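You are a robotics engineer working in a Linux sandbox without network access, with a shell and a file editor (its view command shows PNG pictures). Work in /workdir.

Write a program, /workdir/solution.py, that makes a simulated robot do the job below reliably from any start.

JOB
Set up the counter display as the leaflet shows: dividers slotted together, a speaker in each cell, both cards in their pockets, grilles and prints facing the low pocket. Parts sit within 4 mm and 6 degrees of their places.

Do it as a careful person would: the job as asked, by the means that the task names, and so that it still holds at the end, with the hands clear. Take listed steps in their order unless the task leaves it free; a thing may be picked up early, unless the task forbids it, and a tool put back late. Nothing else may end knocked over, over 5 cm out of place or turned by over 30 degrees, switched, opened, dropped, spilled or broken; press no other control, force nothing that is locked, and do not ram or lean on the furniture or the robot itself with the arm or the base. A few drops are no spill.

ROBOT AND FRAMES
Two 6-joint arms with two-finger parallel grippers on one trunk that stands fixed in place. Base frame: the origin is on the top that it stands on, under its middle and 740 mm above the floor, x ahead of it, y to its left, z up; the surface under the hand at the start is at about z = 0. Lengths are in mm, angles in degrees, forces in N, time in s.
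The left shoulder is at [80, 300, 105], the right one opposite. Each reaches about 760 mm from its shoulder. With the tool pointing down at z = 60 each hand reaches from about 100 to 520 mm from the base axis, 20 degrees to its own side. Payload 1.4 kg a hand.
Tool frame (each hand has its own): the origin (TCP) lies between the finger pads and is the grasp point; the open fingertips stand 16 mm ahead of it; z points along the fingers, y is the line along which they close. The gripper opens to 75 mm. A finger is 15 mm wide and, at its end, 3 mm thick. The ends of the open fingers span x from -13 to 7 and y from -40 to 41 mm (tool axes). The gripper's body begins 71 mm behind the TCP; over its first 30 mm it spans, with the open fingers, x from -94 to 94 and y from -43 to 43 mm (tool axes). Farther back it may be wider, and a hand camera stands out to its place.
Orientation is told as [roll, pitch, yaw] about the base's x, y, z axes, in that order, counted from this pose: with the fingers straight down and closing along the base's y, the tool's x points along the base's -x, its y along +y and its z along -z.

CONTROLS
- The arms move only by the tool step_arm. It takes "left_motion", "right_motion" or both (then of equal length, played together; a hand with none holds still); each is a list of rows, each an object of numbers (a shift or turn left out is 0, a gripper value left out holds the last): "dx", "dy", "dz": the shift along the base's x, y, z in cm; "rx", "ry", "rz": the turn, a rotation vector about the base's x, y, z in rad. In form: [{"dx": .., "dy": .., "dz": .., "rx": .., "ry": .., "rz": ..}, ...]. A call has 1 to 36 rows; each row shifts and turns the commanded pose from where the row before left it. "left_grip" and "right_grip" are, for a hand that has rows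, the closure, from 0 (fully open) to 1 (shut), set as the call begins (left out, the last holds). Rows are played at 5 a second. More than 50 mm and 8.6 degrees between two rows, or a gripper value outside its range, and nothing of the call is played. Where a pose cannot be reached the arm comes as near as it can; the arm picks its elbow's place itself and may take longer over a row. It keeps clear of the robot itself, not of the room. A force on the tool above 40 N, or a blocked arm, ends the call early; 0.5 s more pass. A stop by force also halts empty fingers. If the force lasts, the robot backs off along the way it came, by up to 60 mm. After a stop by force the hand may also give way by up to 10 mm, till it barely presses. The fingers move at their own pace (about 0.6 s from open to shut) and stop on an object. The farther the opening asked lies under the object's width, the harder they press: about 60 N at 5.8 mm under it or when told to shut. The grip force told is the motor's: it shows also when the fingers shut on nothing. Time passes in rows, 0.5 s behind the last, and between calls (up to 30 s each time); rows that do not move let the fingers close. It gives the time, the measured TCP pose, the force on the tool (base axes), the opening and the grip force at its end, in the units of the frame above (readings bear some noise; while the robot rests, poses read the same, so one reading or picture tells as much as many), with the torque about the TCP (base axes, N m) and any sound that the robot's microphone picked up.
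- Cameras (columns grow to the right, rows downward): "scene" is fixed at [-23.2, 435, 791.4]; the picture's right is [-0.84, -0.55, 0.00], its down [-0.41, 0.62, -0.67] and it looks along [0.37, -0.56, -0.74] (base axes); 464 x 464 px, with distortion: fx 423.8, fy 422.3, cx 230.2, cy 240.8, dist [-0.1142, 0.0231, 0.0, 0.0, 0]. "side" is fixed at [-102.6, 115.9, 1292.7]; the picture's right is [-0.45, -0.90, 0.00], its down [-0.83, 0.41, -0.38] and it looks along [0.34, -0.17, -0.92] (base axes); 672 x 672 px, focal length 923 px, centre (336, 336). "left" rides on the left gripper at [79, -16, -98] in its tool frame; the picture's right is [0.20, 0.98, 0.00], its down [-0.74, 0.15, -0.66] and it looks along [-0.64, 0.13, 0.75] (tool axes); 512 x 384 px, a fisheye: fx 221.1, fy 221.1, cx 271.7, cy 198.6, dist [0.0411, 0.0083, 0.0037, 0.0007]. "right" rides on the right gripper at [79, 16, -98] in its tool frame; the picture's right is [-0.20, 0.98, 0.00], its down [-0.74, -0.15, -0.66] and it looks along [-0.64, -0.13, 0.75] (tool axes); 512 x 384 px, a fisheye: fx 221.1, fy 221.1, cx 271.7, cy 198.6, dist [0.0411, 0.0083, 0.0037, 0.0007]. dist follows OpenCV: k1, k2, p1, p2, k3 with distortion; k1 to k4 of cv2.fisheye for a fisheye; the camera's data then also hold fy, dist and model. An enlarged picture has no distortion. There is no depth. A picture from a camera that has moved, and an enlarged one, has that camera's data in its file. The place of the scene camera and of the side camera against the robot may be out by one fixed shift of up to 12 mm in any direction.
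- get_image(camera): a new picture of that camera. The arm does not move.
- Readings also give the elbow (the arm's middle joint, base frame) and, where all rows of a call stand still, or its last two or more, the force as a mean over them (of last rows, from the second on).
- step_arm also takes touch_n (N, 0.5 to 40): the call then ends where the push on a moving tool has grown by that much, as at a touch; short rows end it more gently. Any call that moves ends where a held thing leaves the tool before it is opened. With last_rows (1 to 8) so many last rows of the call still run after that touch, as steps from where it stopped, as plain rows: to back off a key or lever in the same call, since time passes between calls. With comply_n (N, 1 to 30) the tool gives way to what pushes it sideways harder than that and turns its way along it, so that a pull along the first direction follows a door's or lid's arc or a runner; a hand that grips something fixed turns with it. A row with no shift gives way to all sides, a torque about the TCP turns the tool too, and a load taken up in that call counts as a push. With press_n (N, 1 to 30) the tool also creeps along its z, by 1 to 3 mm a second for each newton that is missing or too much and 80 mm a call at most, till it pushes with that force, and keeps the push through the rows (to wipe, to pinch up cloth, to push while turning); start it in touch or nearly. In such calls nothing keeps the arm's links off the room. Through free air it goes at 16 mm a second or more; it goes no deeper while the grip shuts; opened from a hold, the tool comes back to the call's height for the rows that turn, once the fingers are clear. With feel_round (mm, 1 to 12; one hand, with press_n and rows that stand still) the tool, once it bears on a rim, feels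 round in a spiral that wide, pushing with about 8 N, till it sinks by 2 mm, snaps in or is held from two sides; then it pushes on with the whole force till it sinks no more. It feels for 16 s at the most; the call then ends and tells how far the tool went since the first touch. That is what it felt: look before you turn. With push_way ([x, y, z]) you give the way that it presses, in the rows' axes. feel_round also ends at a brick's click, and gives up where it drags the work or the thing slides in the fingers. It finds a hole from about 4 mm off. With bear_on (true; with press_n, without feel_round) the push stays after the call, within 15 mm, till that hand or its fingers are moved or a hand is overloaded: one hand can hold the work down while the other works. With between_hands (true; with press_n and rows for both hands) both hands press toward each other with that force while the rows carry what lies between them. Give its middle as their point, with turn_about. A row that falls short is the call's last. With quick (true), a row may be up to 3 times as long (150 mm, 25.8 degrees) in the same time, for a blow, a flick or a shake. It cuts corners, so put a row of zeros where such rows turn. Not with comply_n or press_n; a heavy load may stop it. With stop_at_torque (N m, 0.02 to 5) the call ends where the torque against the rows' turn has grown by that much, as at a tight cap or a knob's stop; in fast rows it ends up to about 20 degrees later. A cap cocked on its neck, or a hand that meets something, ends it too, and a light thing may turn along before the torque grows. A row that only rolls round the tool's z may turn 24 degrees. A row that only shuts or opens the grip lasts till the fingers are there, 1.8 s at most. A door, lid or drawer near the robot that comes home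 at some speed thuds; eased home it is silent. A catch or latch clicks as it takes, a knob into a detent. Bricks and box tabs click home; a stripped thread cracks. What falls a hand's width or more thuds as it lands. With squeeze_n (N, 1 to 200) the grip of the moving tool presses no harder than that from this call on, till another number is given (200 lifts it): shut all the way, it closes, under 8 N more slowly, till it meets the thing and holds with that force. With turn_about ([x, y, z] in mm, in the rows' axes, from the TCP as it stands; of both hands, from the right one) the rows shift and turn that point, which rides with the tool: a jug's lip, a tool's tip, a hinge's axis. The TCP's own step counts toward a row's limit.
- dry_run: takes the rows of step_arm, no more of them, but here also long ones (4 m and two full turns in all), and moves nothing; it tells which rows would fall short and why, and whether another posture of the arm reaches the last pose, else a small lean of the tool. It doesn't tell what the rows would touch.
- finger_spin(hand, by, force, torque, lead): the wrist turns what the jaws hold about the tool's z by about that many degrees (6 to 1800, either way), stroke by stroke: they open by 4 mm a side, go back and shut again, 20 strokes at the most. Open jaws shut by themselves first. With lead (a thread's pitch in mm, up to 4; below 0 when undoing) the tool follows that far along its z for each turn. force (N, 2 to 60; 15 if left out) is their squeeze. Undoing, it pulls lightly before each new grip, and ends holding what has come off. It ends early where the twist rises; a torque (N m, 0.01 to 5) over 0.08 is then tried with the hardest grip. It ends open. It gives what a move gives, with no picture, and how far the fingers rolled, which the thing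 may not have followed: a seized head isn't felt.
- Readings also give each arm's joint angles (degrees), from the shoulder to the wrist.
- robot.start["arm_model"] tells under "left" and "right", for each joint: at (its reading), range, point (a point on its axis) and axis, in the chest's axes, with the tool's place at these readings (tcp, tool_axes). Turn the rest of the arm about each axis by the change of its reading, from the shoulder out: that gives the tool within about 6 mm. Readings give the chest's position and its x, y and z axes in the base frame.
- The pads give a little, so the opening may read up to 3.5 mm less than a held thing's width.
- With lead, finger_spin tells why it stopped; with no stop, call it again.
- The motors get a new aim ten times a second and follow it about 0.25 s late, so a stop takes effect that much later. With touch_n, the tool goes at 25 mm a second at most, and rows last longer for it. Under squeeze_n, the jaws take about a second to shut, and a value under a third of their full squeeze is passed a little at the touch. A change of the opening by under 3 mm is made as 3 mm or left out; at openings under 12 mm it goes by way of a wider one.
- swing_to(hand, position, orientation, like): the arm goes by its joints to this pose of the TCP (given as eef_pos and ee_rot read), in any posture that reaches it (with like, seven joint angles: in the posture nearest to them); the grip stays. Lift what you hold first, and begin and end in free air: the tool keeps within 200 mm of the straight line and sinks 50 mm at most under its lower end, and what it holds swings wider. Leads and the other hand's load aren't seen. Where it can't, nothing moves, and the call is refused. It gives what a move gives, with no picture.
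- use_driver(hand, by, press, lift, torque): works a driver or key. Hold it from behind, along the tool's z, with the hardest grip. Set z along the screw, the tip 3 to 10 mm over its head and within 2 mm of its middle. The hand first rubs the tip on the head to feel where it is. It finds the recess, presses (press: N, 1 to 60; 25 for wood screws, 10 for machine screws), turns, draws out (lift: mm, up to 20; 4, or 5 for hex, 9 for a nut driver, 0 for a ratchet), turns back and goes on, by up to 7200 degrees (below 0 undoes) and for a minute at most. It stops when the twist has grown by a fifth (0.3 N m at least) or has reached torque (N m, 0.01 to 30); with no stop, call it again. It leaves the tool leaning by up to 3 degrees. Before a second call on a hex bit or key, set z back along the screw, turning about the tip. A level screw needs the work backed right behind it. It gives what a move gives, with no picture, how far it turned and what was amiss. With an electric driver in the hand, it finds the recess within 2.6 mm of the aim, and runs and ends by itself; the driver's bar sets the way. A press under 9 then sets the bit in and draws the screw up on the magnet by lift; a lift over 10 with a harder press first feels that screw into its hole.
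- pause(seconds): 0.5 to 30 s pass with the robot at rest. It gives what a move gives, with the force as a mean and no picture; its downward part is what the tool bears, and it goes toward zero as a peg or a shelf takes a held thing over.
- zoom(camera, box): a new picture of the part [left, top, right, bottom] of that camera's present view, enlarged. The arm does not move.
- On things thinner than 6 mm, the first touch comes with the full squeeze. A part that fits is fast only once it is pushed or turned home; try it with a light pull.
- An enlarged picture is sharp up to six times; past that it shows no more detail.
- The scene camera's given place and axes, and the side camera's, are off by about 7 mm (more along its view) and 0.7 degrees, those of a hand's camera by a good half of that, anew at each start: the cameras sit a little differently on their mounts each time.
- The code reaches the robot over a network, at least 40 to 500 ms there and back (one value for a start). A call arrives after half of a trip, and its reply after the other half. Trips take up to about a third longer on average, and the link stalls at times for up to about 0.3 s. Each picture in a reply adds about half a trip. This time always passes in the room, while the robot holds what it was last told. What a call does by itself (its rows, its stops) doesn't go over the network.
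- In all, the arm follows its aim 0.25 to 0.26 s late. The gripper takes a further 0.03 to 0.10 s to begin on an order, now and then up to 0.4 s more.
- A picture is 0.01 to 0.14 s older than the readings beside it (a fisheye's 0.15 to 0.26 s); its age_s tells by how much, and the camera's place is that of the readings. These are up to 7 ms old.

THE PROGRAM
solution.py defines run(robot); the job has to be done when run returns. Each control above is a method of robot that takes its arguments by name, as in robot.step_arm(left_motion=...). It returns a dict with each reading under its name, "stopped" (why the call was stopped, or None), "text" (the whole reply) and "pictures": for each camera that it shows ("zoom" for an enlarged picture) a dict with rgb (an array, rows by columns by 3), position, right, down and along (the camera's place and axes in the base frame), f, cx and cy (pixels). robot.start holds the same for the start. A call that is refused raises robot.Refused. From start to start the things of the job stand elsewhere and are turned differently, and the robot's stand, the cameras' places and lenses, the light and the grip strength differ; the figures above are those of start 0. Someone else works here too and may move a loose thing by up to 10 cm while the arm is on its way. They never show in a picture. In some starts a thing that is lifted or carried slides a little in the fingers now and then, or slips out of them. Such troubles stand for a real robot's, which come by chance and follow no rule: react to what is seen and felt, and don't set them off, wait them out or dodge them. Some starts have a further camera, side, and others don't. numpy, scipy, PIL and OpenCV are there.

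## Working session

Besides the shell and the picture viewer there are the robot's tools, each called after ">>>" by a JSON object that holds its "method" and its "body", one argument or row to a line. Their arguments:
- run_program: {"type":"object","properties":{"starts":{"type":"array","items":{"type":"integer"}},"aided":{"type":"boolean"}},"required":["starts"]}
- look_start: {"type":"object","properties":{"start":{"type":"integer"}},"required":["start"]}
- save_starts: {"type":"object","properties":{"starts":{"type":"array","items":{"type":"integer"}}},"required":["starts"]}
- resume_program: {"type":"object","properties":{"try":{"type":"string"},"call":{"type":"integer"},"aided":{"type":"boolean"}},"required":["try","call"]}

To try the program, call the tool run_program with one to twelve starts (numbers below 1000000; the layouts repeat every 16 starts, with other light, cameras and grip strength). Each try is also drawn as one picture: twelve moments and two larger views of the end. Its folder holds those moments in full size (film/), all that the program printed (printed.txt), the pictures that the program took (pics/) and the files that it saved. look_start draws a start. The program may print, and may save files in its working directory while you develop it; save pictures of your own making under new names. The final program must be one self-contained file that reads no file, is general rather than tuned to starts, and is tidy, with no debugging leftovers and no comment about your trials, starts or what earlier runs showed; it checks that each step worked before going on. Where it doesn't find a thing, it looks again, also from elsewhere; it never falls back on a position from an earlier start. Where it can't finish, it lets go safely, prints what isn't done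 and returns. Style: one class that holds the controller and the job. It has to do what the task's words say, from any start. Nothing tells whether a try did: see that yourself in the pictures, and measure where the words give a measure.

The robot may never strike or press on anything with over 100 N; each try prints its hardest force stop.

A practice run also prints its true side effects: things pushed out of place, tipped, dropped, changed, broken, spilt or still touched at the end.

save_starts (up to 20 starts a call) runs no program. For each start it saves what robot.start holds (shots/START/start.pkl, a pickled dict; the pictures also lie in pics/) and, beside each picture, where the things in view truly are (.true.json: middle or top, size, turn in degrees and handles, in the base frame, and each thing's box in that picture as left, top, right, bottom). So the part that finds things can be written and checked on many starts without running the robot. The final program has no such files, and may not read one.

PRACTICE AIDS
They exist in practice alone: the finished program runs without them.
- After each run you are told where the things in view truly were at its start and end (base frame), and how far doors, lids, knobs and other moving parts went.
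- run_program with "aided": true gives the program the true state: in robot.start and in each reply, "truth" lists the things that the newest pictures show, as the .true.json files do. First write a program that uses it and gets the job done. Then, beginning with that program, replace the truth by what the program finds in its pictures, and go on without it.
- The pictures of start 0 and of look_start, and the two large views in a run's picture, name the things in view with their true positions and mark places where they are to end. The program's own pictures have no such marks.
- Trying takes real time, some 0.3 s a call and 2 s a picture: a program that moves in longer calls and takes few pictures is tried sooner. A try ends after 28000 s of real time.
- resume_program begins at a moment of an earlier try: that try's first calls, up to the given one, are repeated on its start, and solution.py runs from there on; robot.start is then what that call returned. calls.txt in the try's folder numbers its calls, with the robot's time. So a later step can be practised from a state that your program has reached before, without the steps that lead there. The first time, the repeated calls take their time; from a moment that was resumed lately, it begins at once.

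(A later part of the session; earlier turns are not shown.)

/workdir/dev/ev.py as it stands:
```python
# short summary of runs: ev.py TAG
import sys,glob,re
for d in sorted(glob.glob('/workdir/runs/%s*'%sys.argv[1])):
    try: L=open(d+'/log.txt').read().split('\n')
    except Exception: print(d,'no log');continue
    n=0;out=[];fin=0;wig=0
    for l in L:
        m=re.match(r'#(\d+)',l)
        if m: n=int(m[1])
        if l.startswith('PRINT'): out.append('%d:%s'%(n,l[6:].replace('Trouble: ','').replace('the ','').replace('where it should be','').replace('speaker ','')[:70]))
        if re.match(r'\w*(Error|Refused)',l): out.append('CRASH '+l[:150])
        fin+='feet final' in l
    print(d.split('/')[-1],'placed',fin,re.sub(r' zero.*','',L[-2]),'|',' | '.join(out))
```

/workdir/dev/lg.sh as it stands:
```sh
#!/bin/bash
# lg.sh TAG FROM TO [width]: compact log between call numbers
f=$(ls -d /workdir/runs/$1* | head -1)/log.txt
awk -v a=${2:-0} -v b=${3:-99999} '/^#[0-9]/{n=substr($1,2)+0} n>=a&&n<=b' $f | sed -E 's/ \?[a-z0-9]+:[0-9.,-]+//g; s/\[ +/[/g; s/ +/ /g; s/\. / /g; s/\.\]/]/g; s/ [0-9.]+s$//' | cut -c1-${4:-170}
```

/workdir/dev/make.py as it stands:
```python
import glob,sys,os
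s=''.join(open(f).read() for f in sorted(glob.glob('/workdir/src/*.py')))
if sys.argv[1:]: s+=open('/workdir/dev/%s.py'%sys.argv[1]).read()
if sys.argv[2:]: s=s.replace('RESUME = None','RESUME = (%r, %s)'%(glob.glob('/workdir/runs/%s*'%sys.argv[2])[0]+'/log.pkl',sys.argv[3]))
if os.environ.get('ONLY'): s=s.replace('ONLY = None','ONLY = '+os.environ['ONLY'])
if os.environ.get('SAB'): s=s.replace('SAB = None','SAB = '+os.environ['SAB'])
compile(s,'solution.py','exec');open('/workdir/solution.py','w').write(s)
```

```bash
cd /workdir && python3 dev/make.py wrap
```

```text
(no output)
```

>>> {"method": "run_program", "body": {
  "starts": [100,101,102,103,104,105,106,107,108,109,110,111]
}}

```text
start 100: the program ran to its end; ended at 546 s after 366 calls; force stops 0; side effects: none; picture: runs/030_start100/film.png
truly, at the start (base frame, mm): blue display tray middle [255.0, -149.0, 21.0], turned -155.0 degrees; long divider middle [365.0, -356.0, 21.0], turned -180.0 degrees; short divider middle [436.0, -292.0, 21.0], turned -180.0 degrees; short divider middle [294.0, -292.0, 21.0], turned -180.0 degrees; small red speaker middle [465.0, -217.0, 34.0], turned -99.0 degrees; small red speaker middle [191.0, 90.0, 34.0], turned -76.0 degrees; small yellow speaker middle [456.0, 11.0, 34.0], turned 112.0 degrees; small yellow speaker middle [440.0, 117.0, 34.0], turned -5.0 degrees; small blue speaker middle [431.0, -91.0, 34.0], turned -92.0 degrees; small blue speaker middle [472.0, 211.0, 34.0], turned -145.0 degrees; header card middle [365.0, -388.0, 74.0], turned -180.0 degrees; price card middle [300.0, -324.0, 24.0], turned -180.0 degrees; circuit board middle [375.0, -495.0, 22.0], turned -93.0 degrees; battery pack middle [245.0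, -500.0, 8.0], turned -86.0 degrees; white battery clip middle [305.0, -535.0, 7.0], turned -90.0 degrees; leaflet middle [629.0, -130.0, 133.0], turned -90.0 degrees
truly, at the end (base frame, mm): blue display tray middle [258.0, -151.0, 21.0], turned -156.0 degrees; long divider middle [258.0, -152.0, 19.0], turned -156.0 degrees; short divider middle [225.0, -166.0, 19.0], turned 113.0 degrees; short divider middle [291.0, -138.0, 19.0], turned -66.0 degrees; small red speaker middle [310.0, -95.0, 38.0], turned -156.0 degrees; small red speaker middle [337.0, -151.0, 38.0], turned -156.0 degrees; small yellow speaker middle [271.0, -180.0, 38.0], turned -156.0 degrees; small yellow speaker middle [246.0, -126.0, 38.0], turned -156.0 degrees; small blue speaker middle [181.0, -151.0, 38.0], turned -156.0 degrees; small blue speaker middle [204.0, -208.0, 38.0], turned -156.0 degrees; header card middle [284.0, -209.0, 72.0], turned -156.0 degrees; price card middle [233.0, -94.0, 22.0], turned -156.0 degrees; red wireless module middle [305.0, -468.0, 5.0], turned -90.0 degrees; battery pack middle [245.0, -500.0, 8.0], turned -86.0 degrees; white battery clip middle [305.0, -535.0, 7.0], turned -90.0 degrees; circuit board middle [375.0, -495.0, 22.0], turned -93.0 degrees
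Trouble: the yellow speaker 2 has moved.
The display is set up.

start 101: the program ran to its end; ended at 935 s after 610 calls; force stops 0; side effects: none; picture: runs/030_start101/film.png
truly, at the start (base frame, mm): blue display tray middle [192.0, -127.0, 21.0], turned -78.0 degrees; long divider middle [365.0, -356.0, 21.0], turned -180.0 degrees; short divider middle [436.0, -292.0, 21.0], turned -180.0 degrees; short divider middle [294.0, -292.0, 21.0], turned -180.0 degrees; small red speaker middle [459.0, -170.0, 34.0], turned 138.0 degrees; small red speaker middle [351.0, -42.0, 34.0], turned 63.0 degrees; small yellow speaker middle [257.0, 212.0, 34.0], turned -79.0 degrees; small yellow speaker middle [367.0, 89.0, 34.0], turned -68.0 degrees; small blue speaker middle [451.0, -20.0, 34.0], turned -38.0 degrees; small blue speaker middle [406.0, 193.0, 34.0], turned 39.0 degrees; header card middle [365.0, -388.0, 74.0], turned -180.0 degrees; price card middle [300.0, -324.0, 24.0], turned -180.0 degrees; red wireless module middle [305.0, -468.0, 5.0], turned -90.0 degrees; circuit board middle [375.0, -495.0, 22.0], turned -93.0 degrees; leaflet middle [629.0, -130.0, 133.0], turned -90.0 degrees; battery pack middle [245.0, -500.0, 8.0], turned -86.0 degrees
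truly, at the end (base frame, mm): blue display tray middle [203.0, -127.0, 21.0], turned -78.0 degrees; long divider middle [203.0, -126.0, 19.0], turned -78.0 degrees; short divider middle [210.0, -161.0, 19.0], turned -169.0 degrees; short divider middle [196.0, -91.0, 19.0], turned -168.0 degrees; small red speaker middle [218.0, -51.0, 38.0], turned -78.0 degrees; small red speaker middle [158.0, -63.0, 38.0], turned -78.0 degrees; small yellow speaker middle [232.0, -121.0, 38.0], turned -78.0 degrees; small yellow speaker middle [175.0, -132.0, 38.0], turned -78.0 degrees; small blue speaker middle [248.0, -191.0, 38.0], turned -78.0 degrees; small blue speaker middle [187.0, -201.0, 38.0], turned -78.0 degrees; header card middle [265.0, -115.0, 72.0], turned -78.0 degrees; price card middle [142.0, -139.0, 22.0], turned -78.0 degrees; red wireless module middle [305.0, -468.0, 5.0], turned -90.0 degrees; battery pack middle [245.0, -500.0, 8.0], turned -86.0 degrees; white battery clip middle [305.0, -535.0, 7.0], turned -90.0 degrees; circuit board middle [375.0, -495.0, 22.0], turned -93.0 degrees
Trouble: the left arm was stopped: stopped in row 5 (left hand): the held thing left the tool; the commanded pose is now the measured one.
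Trouble: the blue speaker 1 does not go in.
Trouble: the blue speaker 1 does not go in.
Trouble: the blue speaker 1 does not go in.
The display is set up.

start 102: the program ran to its end; ended at 801 s after 459 calls; force stops 0; side effects: none; picture: runs/030_start102/film.png
truly, at the start (base frame, mm): blue display tray middle [243.0, -107.0, 21.0], turned 176.0 degrees; long divider middle [365.0, -356.0, 21.0], turned -180.0 degrees; short divider middle [436.0, -292.0, 21.0], turned -180.0 degrees; short divider middle [294.0, -292.0, 21.0], turned -180.0 degrees; small red speaker middle [473.0, -156.0, 34.0], turned -2.0 degrees; small red speaker middle [322.0, 41.0, 34.0], turned 106.0 degrees; small yellow speaker middle [380.0, 162.0, 34.0], turned -162.0 degrees; small yellow speaker middle [464.0, 60.0, 34.0], turned -142.0 degrees; small blue speaker middle [466.0, -50.0, 34.0], turned -155.0 degrees; small blue speaker middle [156.0, 194.0, 34.0], turned 125.0 degrees; header card middle [365.0, -388.0, 74.0], turned -180.0 degrees; price card middle [300.0, -324.0, 24.0], turned -180.0 degrees; red wireless module middle [305.0, -468.0, 5.0], turned -90.0 degrees; circuit board middle [375.0, -495.0, 22.0], turned -93.0 degrees; battery pack middle [245.0, -500.0, 8.0], turned -86.0 degrees; leaflet middle [629.0, -130.0, 133.0], turned -90.0 degrees
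truly, at the end (base frame, mm): blue display tray middle [241.0, -115.0, 21.0], turned 176.0 degrees; long divider middle [241.0, -115.0, 19.0], turned 176.0 degrees; short divider middle [205.0, -113.0, 19.0], turned -94.0 degrees; short divider middle [277.0, -118.0, 19.0], turned -94.0 degrees; small red speaker middle [313.0, -89.0, 38.0], turned 176.0 degrees; small red speaker middle [310.0, -149.0, 38.0], turned 176.0 degrees; small yellow speaker middle [242.0, -87.0, 38.0], turned 176.0 degrees; small yellow speaker middle [238.0, -144.0, 38.0], turned 176.0 degrees; small blue speaker middle [166.0, -140.0, 38.0], turned 176.0 degrees; small blue speaker middle [170.0, -79.0, 38.0], turned 176.0 degrees; header card middle [237.0, -178.0, 72.0], turned 176.0 degrees; price card middle [245.0, -52.0, 22.0], turned 176.0 degrees; red wireless module middle [305.0, -468.0, 5.0], turned -90.0 degrees; battery pack middle [245.0, -500.0, 8.0], turned -86.0 degrees; white battery clip middle [305.0, -535.0, 7.0], turned -90.0 degrees; circuit board middle [375.0, -495.0, 22.0], turned -93.0 degrees
Trouble: the header card does not go in.
The display is set up.

start 103: the program ran to its end; ended at 701 s after 379 calls; force stops 0; side effects: none; picture: runs/030_start103/film.png
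truly, at the start (base frame, mm): blue display tray middle [250.0, -104.0, 21.0], turned -28.0 degrees; long divider middle [365.0, -356.0, 21.0], turned -180.0 degrees; short divider middle [436.0, -292.0, 21.0], turned -180.0 degrees; short divider middle [294.0, -292.0, 21.0], turned -180.0 degrees; small red speaker middle [439.0, -206.0, 34.0], turned -66.0 degrees; small red speaker middle [384.0, 205.0, 34.0], turned -103.0 degrees; small yellow speaker middle [454.0, -4.0, 34.0], turned -73.0 degrees; small yellow speaker middle [394.0, 94.0, 34.0], turned -112.0 degrees; small blue speaker middle [476.0, -106.0, 34.0], turned -51.0 degrees; small blue speaker middle [514.0, 182.0, 34.0], turned -99.0 degrees; header card middle [365.0, -388.0, 74.0], turned -180.0 degrees; price card middle [300.0, -324.0, 24.0], turned -180.0 degrees; red wireless module middle [305.0, -468.0, 5.0], turned -90.0 degrees; circuit board middle [375.0, -495.0, 22.0], turned -93.0 degrees; leaflet middle [629.0, -130.0, 133.0], turned -90.0 degrees; battery pack middle [245.0, -500.0, 8.0], turned -86.0 degrees
truly, at the end (base frame, mm): blue display tray middle [258.0, -98.0, 21.0], turned -28.0 degrees; long divider middle [259.0, -98.0, 19.0], turned 152.0 degrees; short divider middle [290.0, -115.0, 19.0], turned -118.0 degrees; short divider middle [227.0, -81.0, 19.0], turned -118.0 degrees; small red speaker middle [209.0, -39.0, 38.0], turned -28.0 degrees; small red speaker middle [180.0, -90.0, 38.0], turned -28.0 degrees; small yellow speaker middle [272.0, -71.0, 38.0], turned -28.0 degrees; small yellow speaker middle [246.0, -124.0, 38.0], turned -28.0 degrees; small blue speaker middle [336.0, -105.0, 38.0], turned -28.0 degrees; small blue speaker middle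 [306.0, -159.0, 38.0], turned -28.0 degrees; header card middle [288.0, -43.0, 72.0], turned -28.0 degrees; price card middle [227.0, -154.0, 22.0], turned -28.0 degrees; red wireless module middle [305.0, -468.0, 5.0], turned -90.0 degrees; battery pack middle [245.0, -500.0, 8.0], turned -86.0 degrees; circuit board middle [375.0, -495.0, 22.0], turned -93.0 degrees; white battery clip middle [305.0, -535.0, 7.0], turned -90.0 degrees
Trouble: the red speaker 2 has moved.
The display is set up.

start 104: the program ran to its end; ended at 628 s after 384 calls; force stops 0; side effects: none; picture: runs/030_start104/film.png
truly, at the start (base frame, mm): blue display tray middle [271.0, -170.0, 21.0], turned 5.0 degrees; long divider middle [365.0, -356.0, 21.0], turned -180.0 degrees; short divider middle [436.0, -292.0, 21.0], turned -180.0 degrees; short divider middle [294.0, -292.0, 21.0], turned -180.0 degrees; small red speaker middle [458.0, -174.0, 34.0], turned 45.0 degrees; small red speaker middle [223.0, 76.0, 34.0], turned 169.0 degrees; small yellow speaker middle [352.0, 126.0, 34.0], turned -62.0 degrees; small yellow speaker middle [431.0, 14.0, 34.0], turned -104.0 degrees; small blue speaker middle [253.0, -35.0, 34.0], turned 144.0 degrees; small blue speaker middle [510.0, 163.0, 34.0], turned 107.0 degrees; header card middle [365.0, -388.0, 74.0], turned -180.0 degrees; price card middle [300.0, -324.0, 24.0], turned -180.0 degrees; circuit board middle [375.0, -495.0, 22.0], turned -93.0 degrees; battery pack middle [245.0, -500.0, 8.0], turned -86.0 degrees; white battery clip middle [305.0, -535.0, 7.0], turned -90.0 degrees; leaflet middle [627.0, -122.0, 133.0], turned -89.0 degrees
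truly, at the end (base frame, mm): blue display tray middle [273.0, -166.0, 21.0], turned 5.0 degrees; long divider middle [272.0, -165.0, 19.0], turned -175.0 degrees; short divider middle [237.0, -169.0, 19.0], turned -85.0 degrees; short divider middle [308.0, -162.0, 19.0], turned 95.0 degrees; small red speaker middle [198.0, -142.0, 38.0], turned 5.0 degrees; small red speaker middle [203.0, -203.0, 38.0], turned 5.0 degrees; small yellow speaker middle [270.0, -135.0, 38.0], turned 5.0 degrees; small yellow speaker middle [274.0, -194.0, 38.0], turned 5.0 degrees; small blue speaker middle [346.0, -190.0, 38.0], turned 5.0 degrees; small blue speaker middle [342.0, -129.0, 38.0], turned 5.0 degrees; header card middle [268.0, -104.0, 72.0], turned 5.0 degrees; price card middle [278.0, -230.0, 22.0], turned 5.0 degrees; red wireless module middle [305.0, -468.0, 5.0], turned -90.0 degrees; battery pack middle [245.0, -500.0, 8.0], turned -86.0 degrees; white battery clip middle [305.0, -535.0, 7.0], turned -90.0 degrees; circuit board middle [375.0, -495.0, 22.0], turned -93.0 degrees
Trouble: the left arm finds no free way.
The display is set up.

start 105: the program ran to its end; ended at 614 s after 349 calls; force stops 0; side effects: none; picture: runs/030_start105/film.png
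truly, at the start (base frame, mm): blue display tray middle [201.0, 78.0, 21.0], turned -69.0 degrees; long divider middle [365.0, -156.0, 21.0], turned -180.0 degrees; short divider middle [436.0, -92.0, 21.0], turned -180.0 degrees; short divider middle [294.0, -92.0, 21.0], turned -180.0 degrees; small red speaker middle [434.0, -31.0, 34.0], turned 5.0 degrees; small red speaker middle [219.0, 259.0, 34.0], turned -95.0 degrees; small yellow speaker middle [472.0, 177.0, 34.0], turned 74.0 degrees; small yellow speaker middle [298.0, 343.0, 34.0], turned 102.0 degrees; small blue speaker middle [414.0, 78.0, 34.0], turned -166.0 degrees; small blue speaker middle [396.0, 290.0, 34.0], turned -102.0 degrees; header card middle [365.0, -188.0, 74.0], turned -180.0 degrees; price card middle [300.0, -124.0, 24.0], turned -180.0 degrees; circuit board middle [375.0, -295.0, 22.0], turned -93.0 degrees; white battery clip middle [305.0, -335.0, 7.0], turned -90.0 degrees; red wireless module middle [305.0, -268.0, 5.0], turned -90.0 degrees; battery pack middle [245.0, -300.0, 8.0], turned -86.0 degrees
truly, at the end (base frame, mm): blue display tray middle [212.0, 78.0, 21.0], turned -68.0 degrees; long divider middle [213.0, 78.0, 19.0], turned -68.0 degrees; short divider middle [199.0, 111.0, 19.0], turned -158.0 degrees; short divider middle [227.0, 45.0, 19.0], turned -157.0 degrees; small red speaker middle [157.0, 133.0, 38.0], turned -67.0 degrees; small red speaker middle [213.0, 154.0, 38.0], turned -67.0 degrees; small yellow speaker middle [187.0, 66.0, 38.0], turned -68.0 degrees; small yellow speaker middle [241.0, 90.0, 38.0], turned -68.0 degrees; small blue speaker middle [211.0, 0.0, 38.0], turned -68.0 degrees; small blue speaker middle [268.0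, 23.0, 38.0], turned -67.0 degrees; header card middle [271.0, 103.0, 72.0], turned -68.0 degrees; price card middle [154.0, 54.0, 22.0], turned -68.0 degrees; white battery clip middle [305.0, -335.0, 7.0], turned -90.0 degrees; battery pack middle [245.0, -300.0, 8.0], turned -86.0 degrees; red wireless module middle [305.0, -268.0, 5.0], turned -90.0 degrees; circuit board middle [375.0, -295.0, 22.0], turned -93.0 degrees
The display is set up.

start 106: the program ran to its end; ended at 624 s after 396 calls; force stops 0; side effects: none; picture: runs/030_start106/film.png
truly, at the start (base frame, mm): blue display tray middle [232.0, -140.0, 21.0], turned 179.0 degrees; long divider middle [365.0, -356.0, 21.0], turned -180.0 degrees; short divider middle [436.0, -292.0, 21.0], turned -180.0 degrees; short divider middle [294.0, -292.0, 21.0], turned -180.0 degrees; small red speaker middle [377.0, 84.0, 34.0], turned -56.0 degrees; small red speaker middle [423.0, -121.0, 34.0], turned 129.0 degrees; small yellow speaker middle [566.0, 81.0, 34.0], turned 9.0 degrees; small yellow speaker middle [207.0, 182.0, 34.0], turned 78.0 degrees; small blue speaker middle [469.0, -15.0, 34.0], turned 17.0 degrees; small blue speaker middle [346.0, 203.0, 34.0], turned 136.0 degrees; header card middle [365.0, -388.0, 74.0], turned -180.0 degrees; price card middle [300.0, -324.0, 24.0], turned -180.0 degrees; red wireless module middle [305.0, -468.0, 5.0], turned -90.0 degrees; circuit board middle [375.0, -495.0, 22.0], turned -93.0 degrees; leaflet middle [630.0, -193.0, 133.0], turned -91.0 degrees; battery pack middle [245.0, -500.0, 8.0], turned -86.0 degrees
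truly, at the end (base frame, mm): blue display tray middle [230.0, -146.0, 21.0], turned 180.0 degrees; long divider middle [231.0, -147.0, 19.0], turned 180.0 degrees; short divider middle [195.0, -147.0, 19.0], turned -90.0 degrees; short divider middle [267.0, -147.0, 19.0], turned -90.0 degrees; small red speaker middle [302.0, -117.0, 38.0], turned 180.0 degrees; small red speaker middle [302.0, -177.0, 38.0], turned 179.0 degrees; small yellow speaker middle [230.0, -118.0, 38.0], turned 180.0 degrees; small yellow speaker middle [230.0, -177.0, 38.0], turned 180.0 degrees; small blue speaker middle [159.0, -116.0, 38.0], turned 180.0 degrees; small blue speaker middle [158.0, -176.0, 38.0], turned 180.0 degrees; header card middle [230.0, -209.0, 72.0], turned 180.0 degrees; price card middle [232.0, -84.0, 22.0], turned 180.0 degrees; red wireless module middle [305.0, -468.0, 5.0], turned -90.0 degrees; battery pack middle [245.0, -500.0, 8.0], turned -86.0 degrees; circuit board middle [375.0, -495.0, 22.0], turned -93.0 degrees; white battery clip middle [305.0, -535.0, 7.0], turned -90.0 degrees
Trouble: the red speaker 2 has moved.
Trouble: the red speaker 2 has moved.
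The display is set up.

start 107: the program ran to its end; ended at 645 s after 366 calls; force stops 0; side effects: none; picture: runs/030_start107/film.png
truly, at the start (base frame, mm): blue display tray middle [183.0, 77.0, 21.0], turned 81.0 degrees; long divider middle [365.0, -156.0, 21.0], turned -180.0 degrees; short divider middle [436.0, -92.0, 21.0], turned -180.0 degrees; short divider middle [294.0, -92.0, 21.0], turned -180.0 degrees; small red speaker middle [476.0, 133.0, 34.0], turned 156.0 degrees; small red speaker middle [286.0, 276.0, 34.0], turned 119.0 degrees; small yellow speaker middle [249.0, 398.0, 34.0], turned -160.0 degrees; small yellow speaker middle [359.0, 94.0, 34.0], turned 61.0 degrees; small blue speaker middle [454.0, 242.0, 34.0], turned -122.0 degrees; small blue speaker middle [383.0, 430.0, 34.0], turned -53.0 degrees; header card middle [365.0, -188.0, 74.0], turned -180.0 degrees; price card middle [300.0, -124.0, 24.0], turned -180.0 degrees; circuit board middle [375.0, -295.0, 22.0], turned -93.0 degrees; white battery clip middle [305.0, -335.0, 7.0], turned -90.0 degrees; red wireless module middle [305.0, -268.0, 5.0], turned -90.0 degrees; battery pack middle [245.0, -300.0, 8.0], turned -86.0 degrees
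truly, at the end (base frame, mm): blue display tray middle [179.0, 78.0, 21.0], turned 83.0 degrees; long divider middle [179.0, 78.0, 19.0], turned -97.0 degrees; short divider middle [184.0, 114.0, 19.0], turned 173.0 degrees; short divider middle [175.0, 43.0, 19.0], turned 173.0 degrees; small red speaker middle [201.0, 3.0, 38.0], turned 83.0 degrees; small red speaker middle [139.0, 12.0, 38.0], turned 83.0 degrees; small yellow speaker middle [151.0, 82.0, 38.0], turned 83.0 degrees; small yellow speaker middle [208.0, 75.0, 38.0], turned 83.0 degrees; small blue speaker middle [158.0, 154.0, 38.0], turned 83.0 degrees; small blue speaker middle [219.0, 146.0, 38.0], turned 83.0 degrees; header card middle [115.0, 87.0, 72.0], turned 83.0 degrees; price card middle [241.0, 71.0, 22.0], turned 83.0 degrees; white battery clip middle [305.0, -335.0, 7.0], turned -90.0 degrees; battery pack middle [245.0, -300.0, 8.0], turned -86.0 degrees; long grey shell middle [290.0, -500.0, 28.0], turned -90.0 degrees; red wireless module middle [305.0, -268.0, 5.0], turned -90.0 degrees
The display is set up.

start 108: the program ran to its end; ended at 535 s after 340 calls; force stops 0; side effects: none; picture: runs/030_start108/film.png
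truly, at the start (base frame, mm): blue display tray middle [208.0, -197.0, 21.0], turned -91.0 degrees; long divider middle [265.0, -406.0, 21.0], turned -180.0 degrees; short divider middle [336.0, -342.0, 21.0], turned -180.0 degrees; short divider middle [194.0, -342.0, 21.0], turned -180.0 degrees; small red speaker middle [337.0, -246.0, 34.0], turned -112.0 degrees; small red speaker middle [68.0, -110.0, 34.0], turned -32.0 degrees; small yellow speaker middle [339.0, -38.0, 34.0], turned -80.0 degrees; small yellow speaker middle [172.0, 124.0, 34.0], turned -82.0 degrees; small blue speaker middle [245.0, 23.0, 34.0], turned 156.0 degrees; small blue speaker middle [117.0, -10.0, 34.0], turned -122.0 degrees; header card middle [265.0, -438.0, 74.0], turned -180.0 degrees; price card middle [200.0, -374.0, 24.0], turned -180.0 degrees; leaflet middle [501.0, -100.0, 133.0], turned -93.0 degrees; circuit board middle [275.0, -545.0, 22.0], turned -93.0 degrees; red wireless module middle [205.0, -518.0, 5.0], turned -90.0 degrees; white battery clip middle [205.0, -585.0, 7.0], turned -90.0 degrees
truly, at the end (base frame, mm): blue display tray middle [216.0, -200.0, 21.0], turned -90.0 degrees; long divider middle [216.0, -200.0, 19.0], turned -90.0 degrees; short divider middle [216.0, -164.0, 19.0], turned 180.0 degrees; short divider middle [216.0, -236.0, 19.0], turned -179.0 degrees; small red speaker middle [245.0, -128.0, 38.0], turned -90.0 degrees; small red speaker middle [188.0, -127.0, 38.0], turned -90.0 degrees; small yellow speaker middle [246.0, -199.0, 38.0], turned -90.0 degrees; small yellow speaker middle [186.0, -202.0, 38.0], turned -89.0 degrees; small blue speaker middle [184.0, -272.0, 38.0], turned -90.0 degrees; small blue speaker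 middle [245.0, -272.0, 38.0], turned -90.0 degrees; header card middle [279.0, -199.0, 72.0], turned -90.0 degrees; price card middle [151.0, -200.0, 22.0], turned -90.0 degrees; red wireless module middle [205.0, -518.0, 5.0], turned -90.0 degrees; circuit board middle [275.0, -545.0, 22.0], turned -93.0 degrees; battery pack middle [145.0, -550.0, 8.0], turned -86.0 degrees; white battery clip middle [205.0, -585.0, 7.0], turned -90.0 degrees
The display is set up.

start 109: the program ran to its end; ended at 501 s after 349 calls; force stops 0; side effects: none; picture: runs/030_start109/film.png
truly, at the start (base frame, mm): blue display tray middle [218.0, -105.0, 21.0], turned -50.0 degrees; long divider middle [365.0, -356.0, 21.0], turned -180.0 degrees; short divider middle [436.0, -292.0, 21.0], turned -180.0 degrees; short divider middle [294.0, -292.0, 21.0], turned -180.0 degrees; small red speaker middle [425.0, -177.0, 34.0], turned -168.0 degrees; small red speaker middle [180.0, 81.0, 34.0], turned -104.0 degrees; small yellow speaker middle [407.0, 174.0, 34.0], turned 24.0 degrees; small yellow speaker middle [413.0, 27.0, 34.0], turned 164.0 degrees; small blue speaker middle [400.0, -78.0, 34.0], turned -10.0 degrees; small blue speaker middle [508.0, 183.0, 34.0], turned 153.0 degrees; header card middle [365.0, -388.0, 74.0], turned -180.0 degrees; price card middle [300.0, -324.0, 24.0], turned -180.0 degrees; red wireless module middle [305.0, -468.0, 5.0], turned -90.0 degrees; circuit board middle [375.0, -495.0, 22.0], turned -93.0 degrees; leaflet middle [621.0, -140.0, 133.0], turned -92.0 degrees; battery pack middle [245.0, -500.0, 8.0], turned -86.0 degrees
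truly, at the end (base frame, mm): blue display tray middle [225.0, -104.0, 21.0], turned -49.0 degrees; long divider middle [225.0, -103.0, 19.0], turned 131.0 degrees; short divider middle [249.0, -130.0, 19.0], turned -139.0 degrees; short divider middle [202.0, -76.0, 19.0], turned -140.0 degrees; small red speaker middle [155.0, -69.0, 38.0], turned -49.0 degrees; small red speaker middle [202.0, -30.0, 38.0], turned -50.0 degrees; small yellow speaker middle [248.0, -82.0, 38.0], turned -49.0 degrees; small yellow speaker middle [203.0, -120.0, 38.0], turned -49.0 degrees; small blue speaker middle [294.0, -139.0, 38.0], turned -49.0 degrees; small blue speaker middle [249.0, -178.0, 38.0], turned -49.0 degrees; header card middle [274.0, -63.0, 72.0], turned -49.0 degrees; price card middle [177.0, -146.0, 22.0], turned -49.0 degrees; red wireless module middle [305.0, -468.0, 5.0], turned -90.0 degrees; battery pack middle [245.0, -500.0, 8.0], turned -86.0 degrees; white battery clip middle [305.0, -535.0, 7.0], turned -90.0 degrees; circuit board middle [375.0, -495.0, 22.0], turned -93.0 degrees
Trouble: the blue speaker 2 has moved.
Trouble: the blue speaker 2 has moved.
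The display is set up.

start 110: the program ran to its end; ended at 514 s after 352 calls; force stops 0; side effects: none; picture: runs/030_start110/film.png
truly, at the start (base frame, mm): blue display tray middle [269.0, -123.0, 21.0], turned -93.0 degrees; long divider middle [365.0, -356.0, 21.0], turned -180.0 degrees; short divider middle [436.0, -292.0, 21.0], turned -180.0 degrees; short divider middle [294.0, -292.0, 21.0], turned -180.0 degrees; small red speaker middle [431.0, -205.0, 34.0], turned -75.0 degrees; small red speaker middle [378.0, 158.0, 34.0], turned 177.0 degrees; small yellow speaker middle [380.0, 44.0, 34.0], turned 172.0 degrees; small yellow speaker middle [133.0, -77.0, 34.0], turned 36.0 degrees; small blue speaker middle [470.0, -98.0, 34.0], turned -159.0 degrees; small blue speaker middle [524.0, 234.0, 34.0], turned -7.0 degrees; header card middle [365.0, -388.0, 74.0], turned -180.0 degrees; price card middle [300.0, -324.0, 24.0], turned -180.0 degrees; battery pack middle [245.0, -500.0, 8.0], turned -86.0 degrees; white battery clip middle [305.0, -535.0, 7.0], turned -90.0 degrees; leaflet middle [628.0, -113.0, 133.0], turned -89.0 degrees; torn driver middle [180.0, 580.0, 13.0], turned -90.0 degrees
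truly, at the end (base frame, mm): blue display tray middle [277.0, -127.0, 21.0], turned -91.0 degrees; long divider middle [278.0, -127.0, 19.0], turned -91.0 degrees; short divider middle [277.0, -162.0, 19.0], turned 179.0 degrees; short divider middle [279.0, -91.0, 19.0], turned 179.0 degrees; small red speaker middle [308.0, -55.0, 38.0], turned -91.0 degrees; small red speaker middle [248.0, -56.0, 38.0], turned -91.0 degrees; small yellow speaker middle [249.0, -127.0, 38.0], turned -91.0 degrees; small yellow speaker middle [308.0, -127.0, 38.0], turned -91.0 degrees; small blue speaker middle [307.0, -200.0, 38.0], turned -91.0 degrees; small blue speaker middle [245.0, -197.0, 38.0], turned -91.0 degrees; header card middle [341.0, -127.0, 72.0], turned -91.0 degrees; price card middle [213.0, -127.0, 22.0], turned -91.0 degrees; red wireless module middle [305.0, -468.0, 5.0], turned -90.0 degrees; battery pack middle [245.0, -500.0, 8.0], turned -86.0 degrees; white battery clip middle [305.0, -535.0, 7.0], turned -90.0 degrees; circuit board middle [375.0, -495.0, 22.0], turned -93.0 degrees
The display is set up.

start 111: the program ran to its end; ended at 531 s after 356 calls; force stops 0; side effects: none; picture: runs/030_start111/film.png
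truly, at the start (base frame, mm): blue display tray middle [244.0, -122.0, 21.0], turned -117.0 degrees; long divider middle [365.0, -356.0, 21.0], turned -180.0 degrees; short divider middle [436.0, -292.0, 21.0], turned -180.0 degrees; short divider middle [294.0, -292.0, 21.0], turned -180.0 degrees; small red speaker middle [435.0, -214.0, 34.0], turned -82.0 degrees; small red speaker middle [303.0, 196.0, 34.0], turned 113.0 degrees; small yellow speaker middle [425.0, 8.0, 34.0], turned -87.0 degrees; small yellow speaker middle [320.0, 78.0, 34.0], turned -56.0 degrees; small blue speaker middle [472.0, -118.0, 34.0], turned 139.0 degrees; small blue speaker middle [472.0, 124.0, 34.0], turned -167.0 degrees; header card middle [365.0, -388.0, 74.0], turned -180.0 degrees; price card middle [300.0, -324.0, 24.0], turned -180.0 degrees; red wireless module middle [305.0, -468.0, 5.0], turned -90.0 degrees; circuit board middle [375.0, -495.0, 22.0], turned -93.0 degrees; leaflet middle [632.0, -140.0, 133.0], turned -90.0 degrees; battery pack middle [245.0, -500.0, 8.0], turned -86.0 degrees
truly, at the end (base frame, mm): blue display tray middle [252.0, -126.0, 21.0], turned -117.0 degrees; long divider middle [252.0, -127.0, 19.0], turned -117.0 degrees; short divider middle [236.0, -158.0, 19.0], turned 152.0 degrees; short divider middle [268.0, -95.0, 19.0], turned -27.0 degrees; small red speaker middle [312.0, -77.0, 38.0], turned -117.0 degrees; small red speaker middle [257.0, -50.0, 38.0], turned -117.0 degrees; small yellow speaker middle [277.0, -141.0, 38.0], turned -118.0 degrees; small yellow speaker middle [227.0, -113.0, 38.0], turned -117.0 degrees; small blue speaker middle [245.0, -203.0, 38.0], turned -117.0 degrees; small blue speaker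 middle [193.0, -177.0, 38.0], turned -117.0 degrees; header card middle [308.0, -155.0, 72.0], turned -117.0 degrees; price card middle [197.0, -97.0, 22.0], turned -117.0 degrees; red wireless module middle [305.0, -468.0, 5.0], turned -90.0 degrees; battery pack middle [245.0, -500.0, 8.0], turned -86.0 degrees; white battery clip middle [305.0, -535.0, 7.0], turned -90.0 degrees; circuit board middle [375.0, -495.0, 22.0], turned -93.0 degrees
The display is set up.
```

```bash
cd /workdir && python3 dev/ev.py 030 | cut -c1-330
```

```text
030_start100 placed 11 end: calls 366 clock 545.8 real 781 | 273:yellow 2 has moved. | 366:The display is set up.
030_start101 placed 11 end: calls 610 clock 934.8 real 1322 | 123:left arm was stopped: stopped in row 5 (left hand): held thing left to | 274:blue 1 does not go in. | 343:blue 1 does not go in. | 408:blue 1 does not go in. | 610:The display is set up.
030_start102 placed 11 end: calls 459 clock 801.0 real 1333 | 389:header card does not go in. | 459:The display is set up.
030_start103 placed 11 end: calls 379 clock 700.3 real 925 | 122:red 2 has moved. | 379:The display is set up.
030_start104 placed 11 end: calls 384 clock 627.7 real 886 | 324:left arm finds no free way. | 384:The display is set up.
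030_start105 placed 11 end: calls 349 clock 614.2 real 836 | 349:The display is set up.
030_start106 placed 11 end: calls 396 clock 623.6 real 869 | 232:red 2 has moved. | 234:red 2 has moved. | 396:The display is set up.
030_start107 placed 11 end: calls 366 clock 644.9 real 897 | 366:The display is set up.
030_start108 placed 11 end: calls 340 clock 534.5 real 842 | 340:The display is set up.
030_start109 placed 11 end: calls 349 clock 501.0 real 717 | 249:blue 2 has moved. | 251:blue 2 has moved. | 349:The display is set up.
030_start110 placed 11 end: calls 352 clock 514.3 real 791 | 352:The display is set up.
030_start111 placed 11 end: calls 356 clock 531.4 real 825 | 356:The display is set up.
```

```bash
cd /workdir && dev/lg.sh 030_start101 196 282 150
```

```text
#196 look left tra:92.8,92.8/230 lon:84.8,84.8/25 sho1:25.8,32.9,99.9/56(500) yel1:85.9,93.9/89 blu1:30.8,99.9/105(485)
#197 l to [251 -181 97] miss [0.4 -0.7 -1.8] 0.2 F [3 -8 2] 
#198 l to [252 -180 97] miss [-1.4 -0.1 -1.1] 0.2 F [-1 -2 -1] 
#199 look left tra:85.9,85.9/207 blu1:96.9,96.9/71
 feet x -3.2 y 0.5 0.6 z 28.3..28.9
#200 l to [254 -178 96] miss [0.3 1.3 -1.9] 0.5 F [-2 7 -3] 
#201 look left tra:100.9/174 blu1:95.9,97.9/77
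 feet x -3.2 y 1.6 1.9 z 30.1..30.5
#202 l to [254 -178 97] miss [0.9 1.3 -1.3] 0.3 F [-1 3 -2] 
#203 look left tra:99.9/176 blu1:95.9,96.9/74
 feet x -3.1 y 1.5 1.6 z 30.2..30.6
#204 l to [255 -179 94] miss [0.7 0 9.2] 0.4 F [2 -5 5] contact
 feet x 0.6 y 2.2 2.5 z 29.0..29.5
#206 l to [255 -181 95] miss [0.5 -2.8 9 ] 1.5 F [3 -5 2] contact
#207 look left tra:85.9,85.9/201 blu1:93.9,93.9/73
 feet x 2.6 y 0.1 -0.1 z 28.4..30.1
#208 r to [361 -389 193] miss [0.6 0 -1 ] 0.4 F [-3 1 -2] 
 watch right blue speaker 1
#209 look right tra:91.8,91.8/620 lon:93.9,90.9/96 sho1:97.9/76 sho2:67.9,67.9,65.9/72 red1:96.8,95.8/93 yel1:97.9,97.9/64(20) blu1:80.9,79.9/117(14)
#210 look left tra:99.9/173 sho1:100.9/73(22) yel1:87.9,89.9/92 blu1:92.9,94.9/75
#211 l to [253 -178 100] miss [-1.1 0.3 1.8] 0.2 F [-2 6 -3] 
#212 look right tra:94.8,94.8/631 blu1:78.9,77.9,80.9/111
#213 look left tra:99.9/176 blu1:91.9,91.9/76
 feet x -1.8 y -0.3 -0.6 z 33.5..34.1
#214 l to [253 -178 99] miss [-0.3 0.6 0.4] 0.2 F [-3 6 -4] 
#215 look right tra:94.8,94.8/634 blu1:85.9,89.9/113
#216 look left tra:98.9/176 blu1:89.9,91.9/76
 feet x -1.9 y -0.3 -0.7 z 32.2..32.5
#217 l to [254 -179 98] miss [1 -0.2 -0.3] 0.2 F [-4 11 -4] 
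#218 look right tra:92.8,92.8/632 blu1:79.9,86.9/120
#219 look left tra:99.9/176 blu1:90.9,92.9/78
 feet x -1.4 y 1.2 1.1 z 32.2..32.4
#220 l to [254 -181 95] miss [0.3 -1 9.9] 0.8 F [2 -6 6] contact
 feet x 2.2 y 1.2 1.1 z 29.6..30.6
#222 l to [254 -181 95] miss [-0.2 -4 9.5] 1.4 F [1 -6 3] contact
#223 look right tra:90.8,89.8/633 blu1:74.9,75.9,74.9/116
#224 look left tra:84.9,84.9/200 blu1:88.9,91.9/76
 feet x 1.5 y 1.1 0.9 z 28.6..30.3
#225 l to [254 -180 99] miss [0.5 0.4 0.3] 0.4 F [-1 6 -3] 
#226 look right tra:91.8,91.8/631 blu1:79.9,79.9,81.9/120
#227 look left tra:99.9/174 blu1:91.9,91.9/80
 feet x -1.0 y 1.2 1.2 z 32.2..32.5
#228 l to [254 -180 98] miss [0.5 -0 0.3] 0.1 F [-2 6 -3] 
#229 look right tra:93.8,93.8/633 blu1:83.9,88.9/112
#230 look left tra:98.9/177 blu1:87.9,95.9/76
 feet x -1.0 y -0.1 -0.3 z 32.2..32.4
#231 l to [254 -181 98] miss [0.3 -0.4 0.3] 0.2 F [-2 6 -2] 
#232 look right tra:93.8,93.8/631 blu1:83.9,81.9/112
#233 look left tra:98.9/176 blu1:92.9,92.9/77
 feet x -0.5 y -0.1 -0.4 z 32.3..32.4
#234 l to [254 -181 95] miss [-0.4 -1.1 9.6] 0.8 F [2 -6 6] contact
 feet x 2.6 y 1.2 1.2 z 29.3..30.4
#236 l to [254 -182 95] miss [0 -3.9 9.5] 1.4 F [2 -6 3] contact
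#237 look right tra:90.8,90.8/627 blu1:74.9,75.9,74.9/113
#238 look left tra:84.9,84.9/200 blu1:87.9,85.9/77
 feet x 2.0 y 1.0 0.9 z 28.6..30.4
#239 l to [254 -180 98] miss [0.6 -0.2 -0.3] 0.2 F [-2 5 -3] 
#240 look right tra:92.8,92.8/631 blu1:79.9,85.9/112(12)
#241 look left tra:99.9/174 blu1:92.9,95.9/77
 feet x -1.4 y 1.2 1.1 z 31.2..31.4
#242 l to [252 -180 97] miss [-0.9 0.3 -0.9] 0.2 F [-2 5 -3] 
#243 look right tra:92.9,92.9/644 blu1:85.9,82.9/108
#244 look left tra:99.9/181 blu1:95.9,94.9/73
 feet x -1.9 y -2.2 -2.5 z 30.8..31.2
#245 l to [252 -180 98] miss [-0.8 0.1 -0.2] 0.3 F [-2 3 -3] 
#246 look right tra:94.8,94.8/641 blu1:85.9,85.9/102
#247 look left tra:84.9,85.9/207 blu1:95.9,95.9/78
 feet x -2.1 y -1.0 -1.0 z 31.7..32.0
#248 l to [252 -181 95] miss [-2 -0.8 9.6] 0.8 F [1 -5 4] contact
 feet x 1.4 y -1.4 -1.6 z 29.3..30.4
#250 l to [255 -182 96] miss [-1.5 -3.9 9.7] 1.6 F [0 -6 3] contact
#251 look right tra:91.8,91.8/630 blu1:75.9,76.9,78.9/123
#252 look left tra:85.9,84.9/201 blu1:90.9,89.9/77
 feet x 2.1 y 1.5 1.4 z 28.5..30.5
#253 l to [253 -179 99] miss [0.7 1.1 0.3] 0.2 F [-2 6 -3] 
#254 look right tra:93.8,92.8/637 blu1:82.9,86.9/104
#255 look left tra:98.9/176 blu1:95.9,92.9/78
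 feet x -2.0 y 0.3 0.1 z 32.0..32.3
#256 l to [252 -181 98] miss [-0.2 -0.2 0.1] 0.2 F [-2 5 -3] 
#257 look right tra:92.9,93.9/646 blu1:82.9,83.9/111
#258 look left tra:99.9/177 blu1:95.9,92.9/74
 feet x -0.7 y -2.0 -2.3 z 31.9..32.1
#259 l to [252 -181 95] miss [-0.6 -0.6 9.7] 0.7 F [1 -5 5] contact
 feet x 1.7 y -1.2 -1.3 z 29.4..30.2
#261 l to [255 -183 96] miss [0.8 -4.2 9.5] 1.5 F [3 -6 4] contact
#262 look right tra:90.8,89.8/628 blu1:77.9,79.9,79.9/118
#263 look left tra:84.9,84.9/201 blu1:91.9,90.9/76
 feet x 3.0 y 0.9 0.8 z 28.4..30.1
#264 l to [254 -180 99] miss [-0.9 -0.3 0.2] 0.1 F [-3 6 -4] 
#265 look right tra:93.8,93.8/627 blu1:79.9,86.9/112
#266 look left tra:85.9,85.9/203 blu1:92.9,90.9/78
 feet x -1.6 y 1.4 1.5 z 32.1..32.3
#267 l to [256 -180 99] miss [-0.9 -0.8 0.8] 0.3 F [-4 11 -5] 
#268 look right tra:92.8,93.8/621 blu1:86.9,83.9/126
#269 look left tra:100.9/174 blu1:94.9,92.9/80
 feet x -1.4 y 1.4 1.4 z 32.8..33.1
#270 l to [255 -181 95] miss [-1.9 -0.9 9.6] 0.7 F [2 -5 5] contact
 feet x 1.2 y 0.6 0.3 z 29.2..30.3
#272 l to [256 -182 96] miss [-2.8 -4.4 9.4] 1.5 F [1 -6 3] contact
#273 look right tra:90.8,90.8/630 blu1:76.9,75.9,75.9/127
#274 look left tra:84.9,84.9/200 blu1:87.9,84.9/79
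 feet x 2.0 y 1.6 1.2 z 28.4..30.4
PRINT Trouble: the blue speaker 1 does not go in.
#274 RECOVER
#275 l grip 0 -> 53.5 57.6
#276 l to [258 -183 140] miss [0.4 -0.5 0.1] 0.2 F [-2 7 -4] 
#276 STAGE
plan blue speaker 1 ('4.9', 'left', 256, 'direct')
#277 r to [267 -375 240] miss [-0.1 -0.3 0.7] 0.3 F [2 -1 2] 
#278 l to [254 -181 147] miss [2.1 0.1 -0.3] 0.2 F [-2 6 -3] 
#279 look left tra:100.8/226 lon:97.9/34 sho1:99.9/80 yel1:91.9,94.9/81(16) blu1:96.9,95.9/117
#280 l to [252 -179 96] miss [0.7 1.1 -2.3] 0.3 F [2 -6 -0] 
#281 l to [253 -180 99] miss [-1 -0.5 1.1] 0.2 F [-3 7 -4] 
#282 look left tra:84.9,84.9/204 blu1:96.9,96.9/77
 feet x -2.7 y -0.3 -0.2 z 31.7..32.2
```

```bash
cd /workdir && export OMP_NUM_THREADS=1 && dev/lg.sh 030_start101 120 196 150 | grep -E "look|PRINT|plan|final|STAGE" | tail -42; rm -f v/a.png; python3 dev/rp.py 030_start101 3 520 196 209 210 223 224 279 | cut -c1-200
```

```text
#132 look left yel1:100.9/134
#134 look left yel1:99.9/136
#138 look left yel1:92.9,92.9/119
#138 STAGE
plan yellow speaker 1 ('0.7', 'left', 256, 'direct')
#140 look left tra:91.8,91.9/344 lon:98.9/50 sho1:100.9/46 sho2:97.9/118 yel1:50.9,87.9/129(90)
#143 look left tra:92.7,92.7/313 yel1:78.9,77.9,77.9/130
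#145 look left tra:93.8,93.8/316 yel1:77.9,77.9,78.9/132
#147 look left tra:93.7,93.7/316 yel1:77.9,77.9,77.9/133
#149 look left tra:94.8,94.8/304 yel1:88.9,88.9/97
#151 look left tra:94.6,95.6/393 yel1:88.9,91.9/86
#154 look left tra:84.8,84.8/582 lon:99.9/89 sho1:100.9/59 sho2:41.9,98.9/97(434) yel1:98.9/99
 feet final [-1.75 0.85 -0.76 -0.48 0.25 0.36]
#154 STAGE
#157 look right tra:90.9,90.9/676 lon:87.9,86.9/163 sho1:95.9,96.9/77 sho2:84.9,79.9/70 yel1:96.9,97.9/71
#159 look right sho2:71.9,72.9,72.9/90
#165 look right tra:90.9,90.9/679 sho2:100.9/65
#165 STAGE
plan red speaker 1 ('1.3', 'right', 69, 'direct')
plan red speaker 2 None
plan blue speaker 1 ('1.5', 'right', 188, 'direct')
plan blue speaker 2 ('1.7', 'left', 100, 'direct')
#167 look right red1:93.9,93.9/138
#169 look right red1:94.9,93.9/144
#173 look right red1:98.9/130
#173 STAGE
plan red speaker 1 ('1.6', 'right', 256, 'direct')
#175 look right tra:93.8,94.8/287 lon:84.9/56 sho1:30.8,59.9,72.9/64(48) sho2:100.9/61 red1:99.9/127 yel1:33.9,91.8/99(152)
#178 look right tra:86.8,86.9/256 red1:91.9,89.9/104
#180 look right tra:98.9/211 red1:93.9,91.9/98
#182 look right tra:85.8,86.8/196 red1:61.8,91.8/87(67)
#185 look right tra:88.9,88.9/323 lon:86.9,91.9/43 !sho1:30.9,30.9,28.8/79 sho2:100.9/61 red1:99.8/91 yel1:96.8,95.9/94
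 feet final [1.22 -0.23 -1.03 0.32 -0.26 0.04]
#185 STAGE
plan blue speaker 1 ('1.7', 'left', 100, 'direct')
plan blue speaker 2 ('1.7', 'left', 100, 'direct')
#188 look left red2:89.9,88.9/122 blu1:99.9/147
#190 look left blu1:94.9,95.9/137
#194 look left blu1:94.9,94.9/107
#194 STAGE
plan blue speaker 1 ('1.2', 'left', 256, 'direct')
#196 look left tra:92.8,92.8/230 lon:84.8,84.8/25 sho1:25.8,32.9,99.9/56(500) yel1:85.9,93.9/89 blu1:30.8,99.9/105(485)
#196 look left tra:92.8,92.8/230 lon:84.8,84.8/25 sho1:25.8,32.9,99.9/56(500) yel1:85.9,93.9/89 blu1:30.8,99.9/105(485) 0.8s
#209 look right tra:91.8,91.8/620 lon:93.9,90.9/96 sho1:97.9/76 sho2:67.9,67.9,65.9/72 red1:96.8,95.8/93 yel1:97.9,97.9/64(20) blu1:80.9,79.9/117(14) 1.2s
#210 look left tra:99.9/173 sho1:100.9/73(22) yel1:87.9,89.9/92 blu1:92.9,94.9/75 0.4s
#223 look right tra:90.8,89.8/633 blu1:74.9,75.9,74.9/116 0.6s
#224 look left tra:84.9,84.9/200 blu1:88.9,91.9/76 0.3s
#279 look left tra:100.8/226 lon:97.9/34 sho1:99.9/80 yel1:91.9,94.9/81(16) blu1:96.9,95.9/117 0.3s
```

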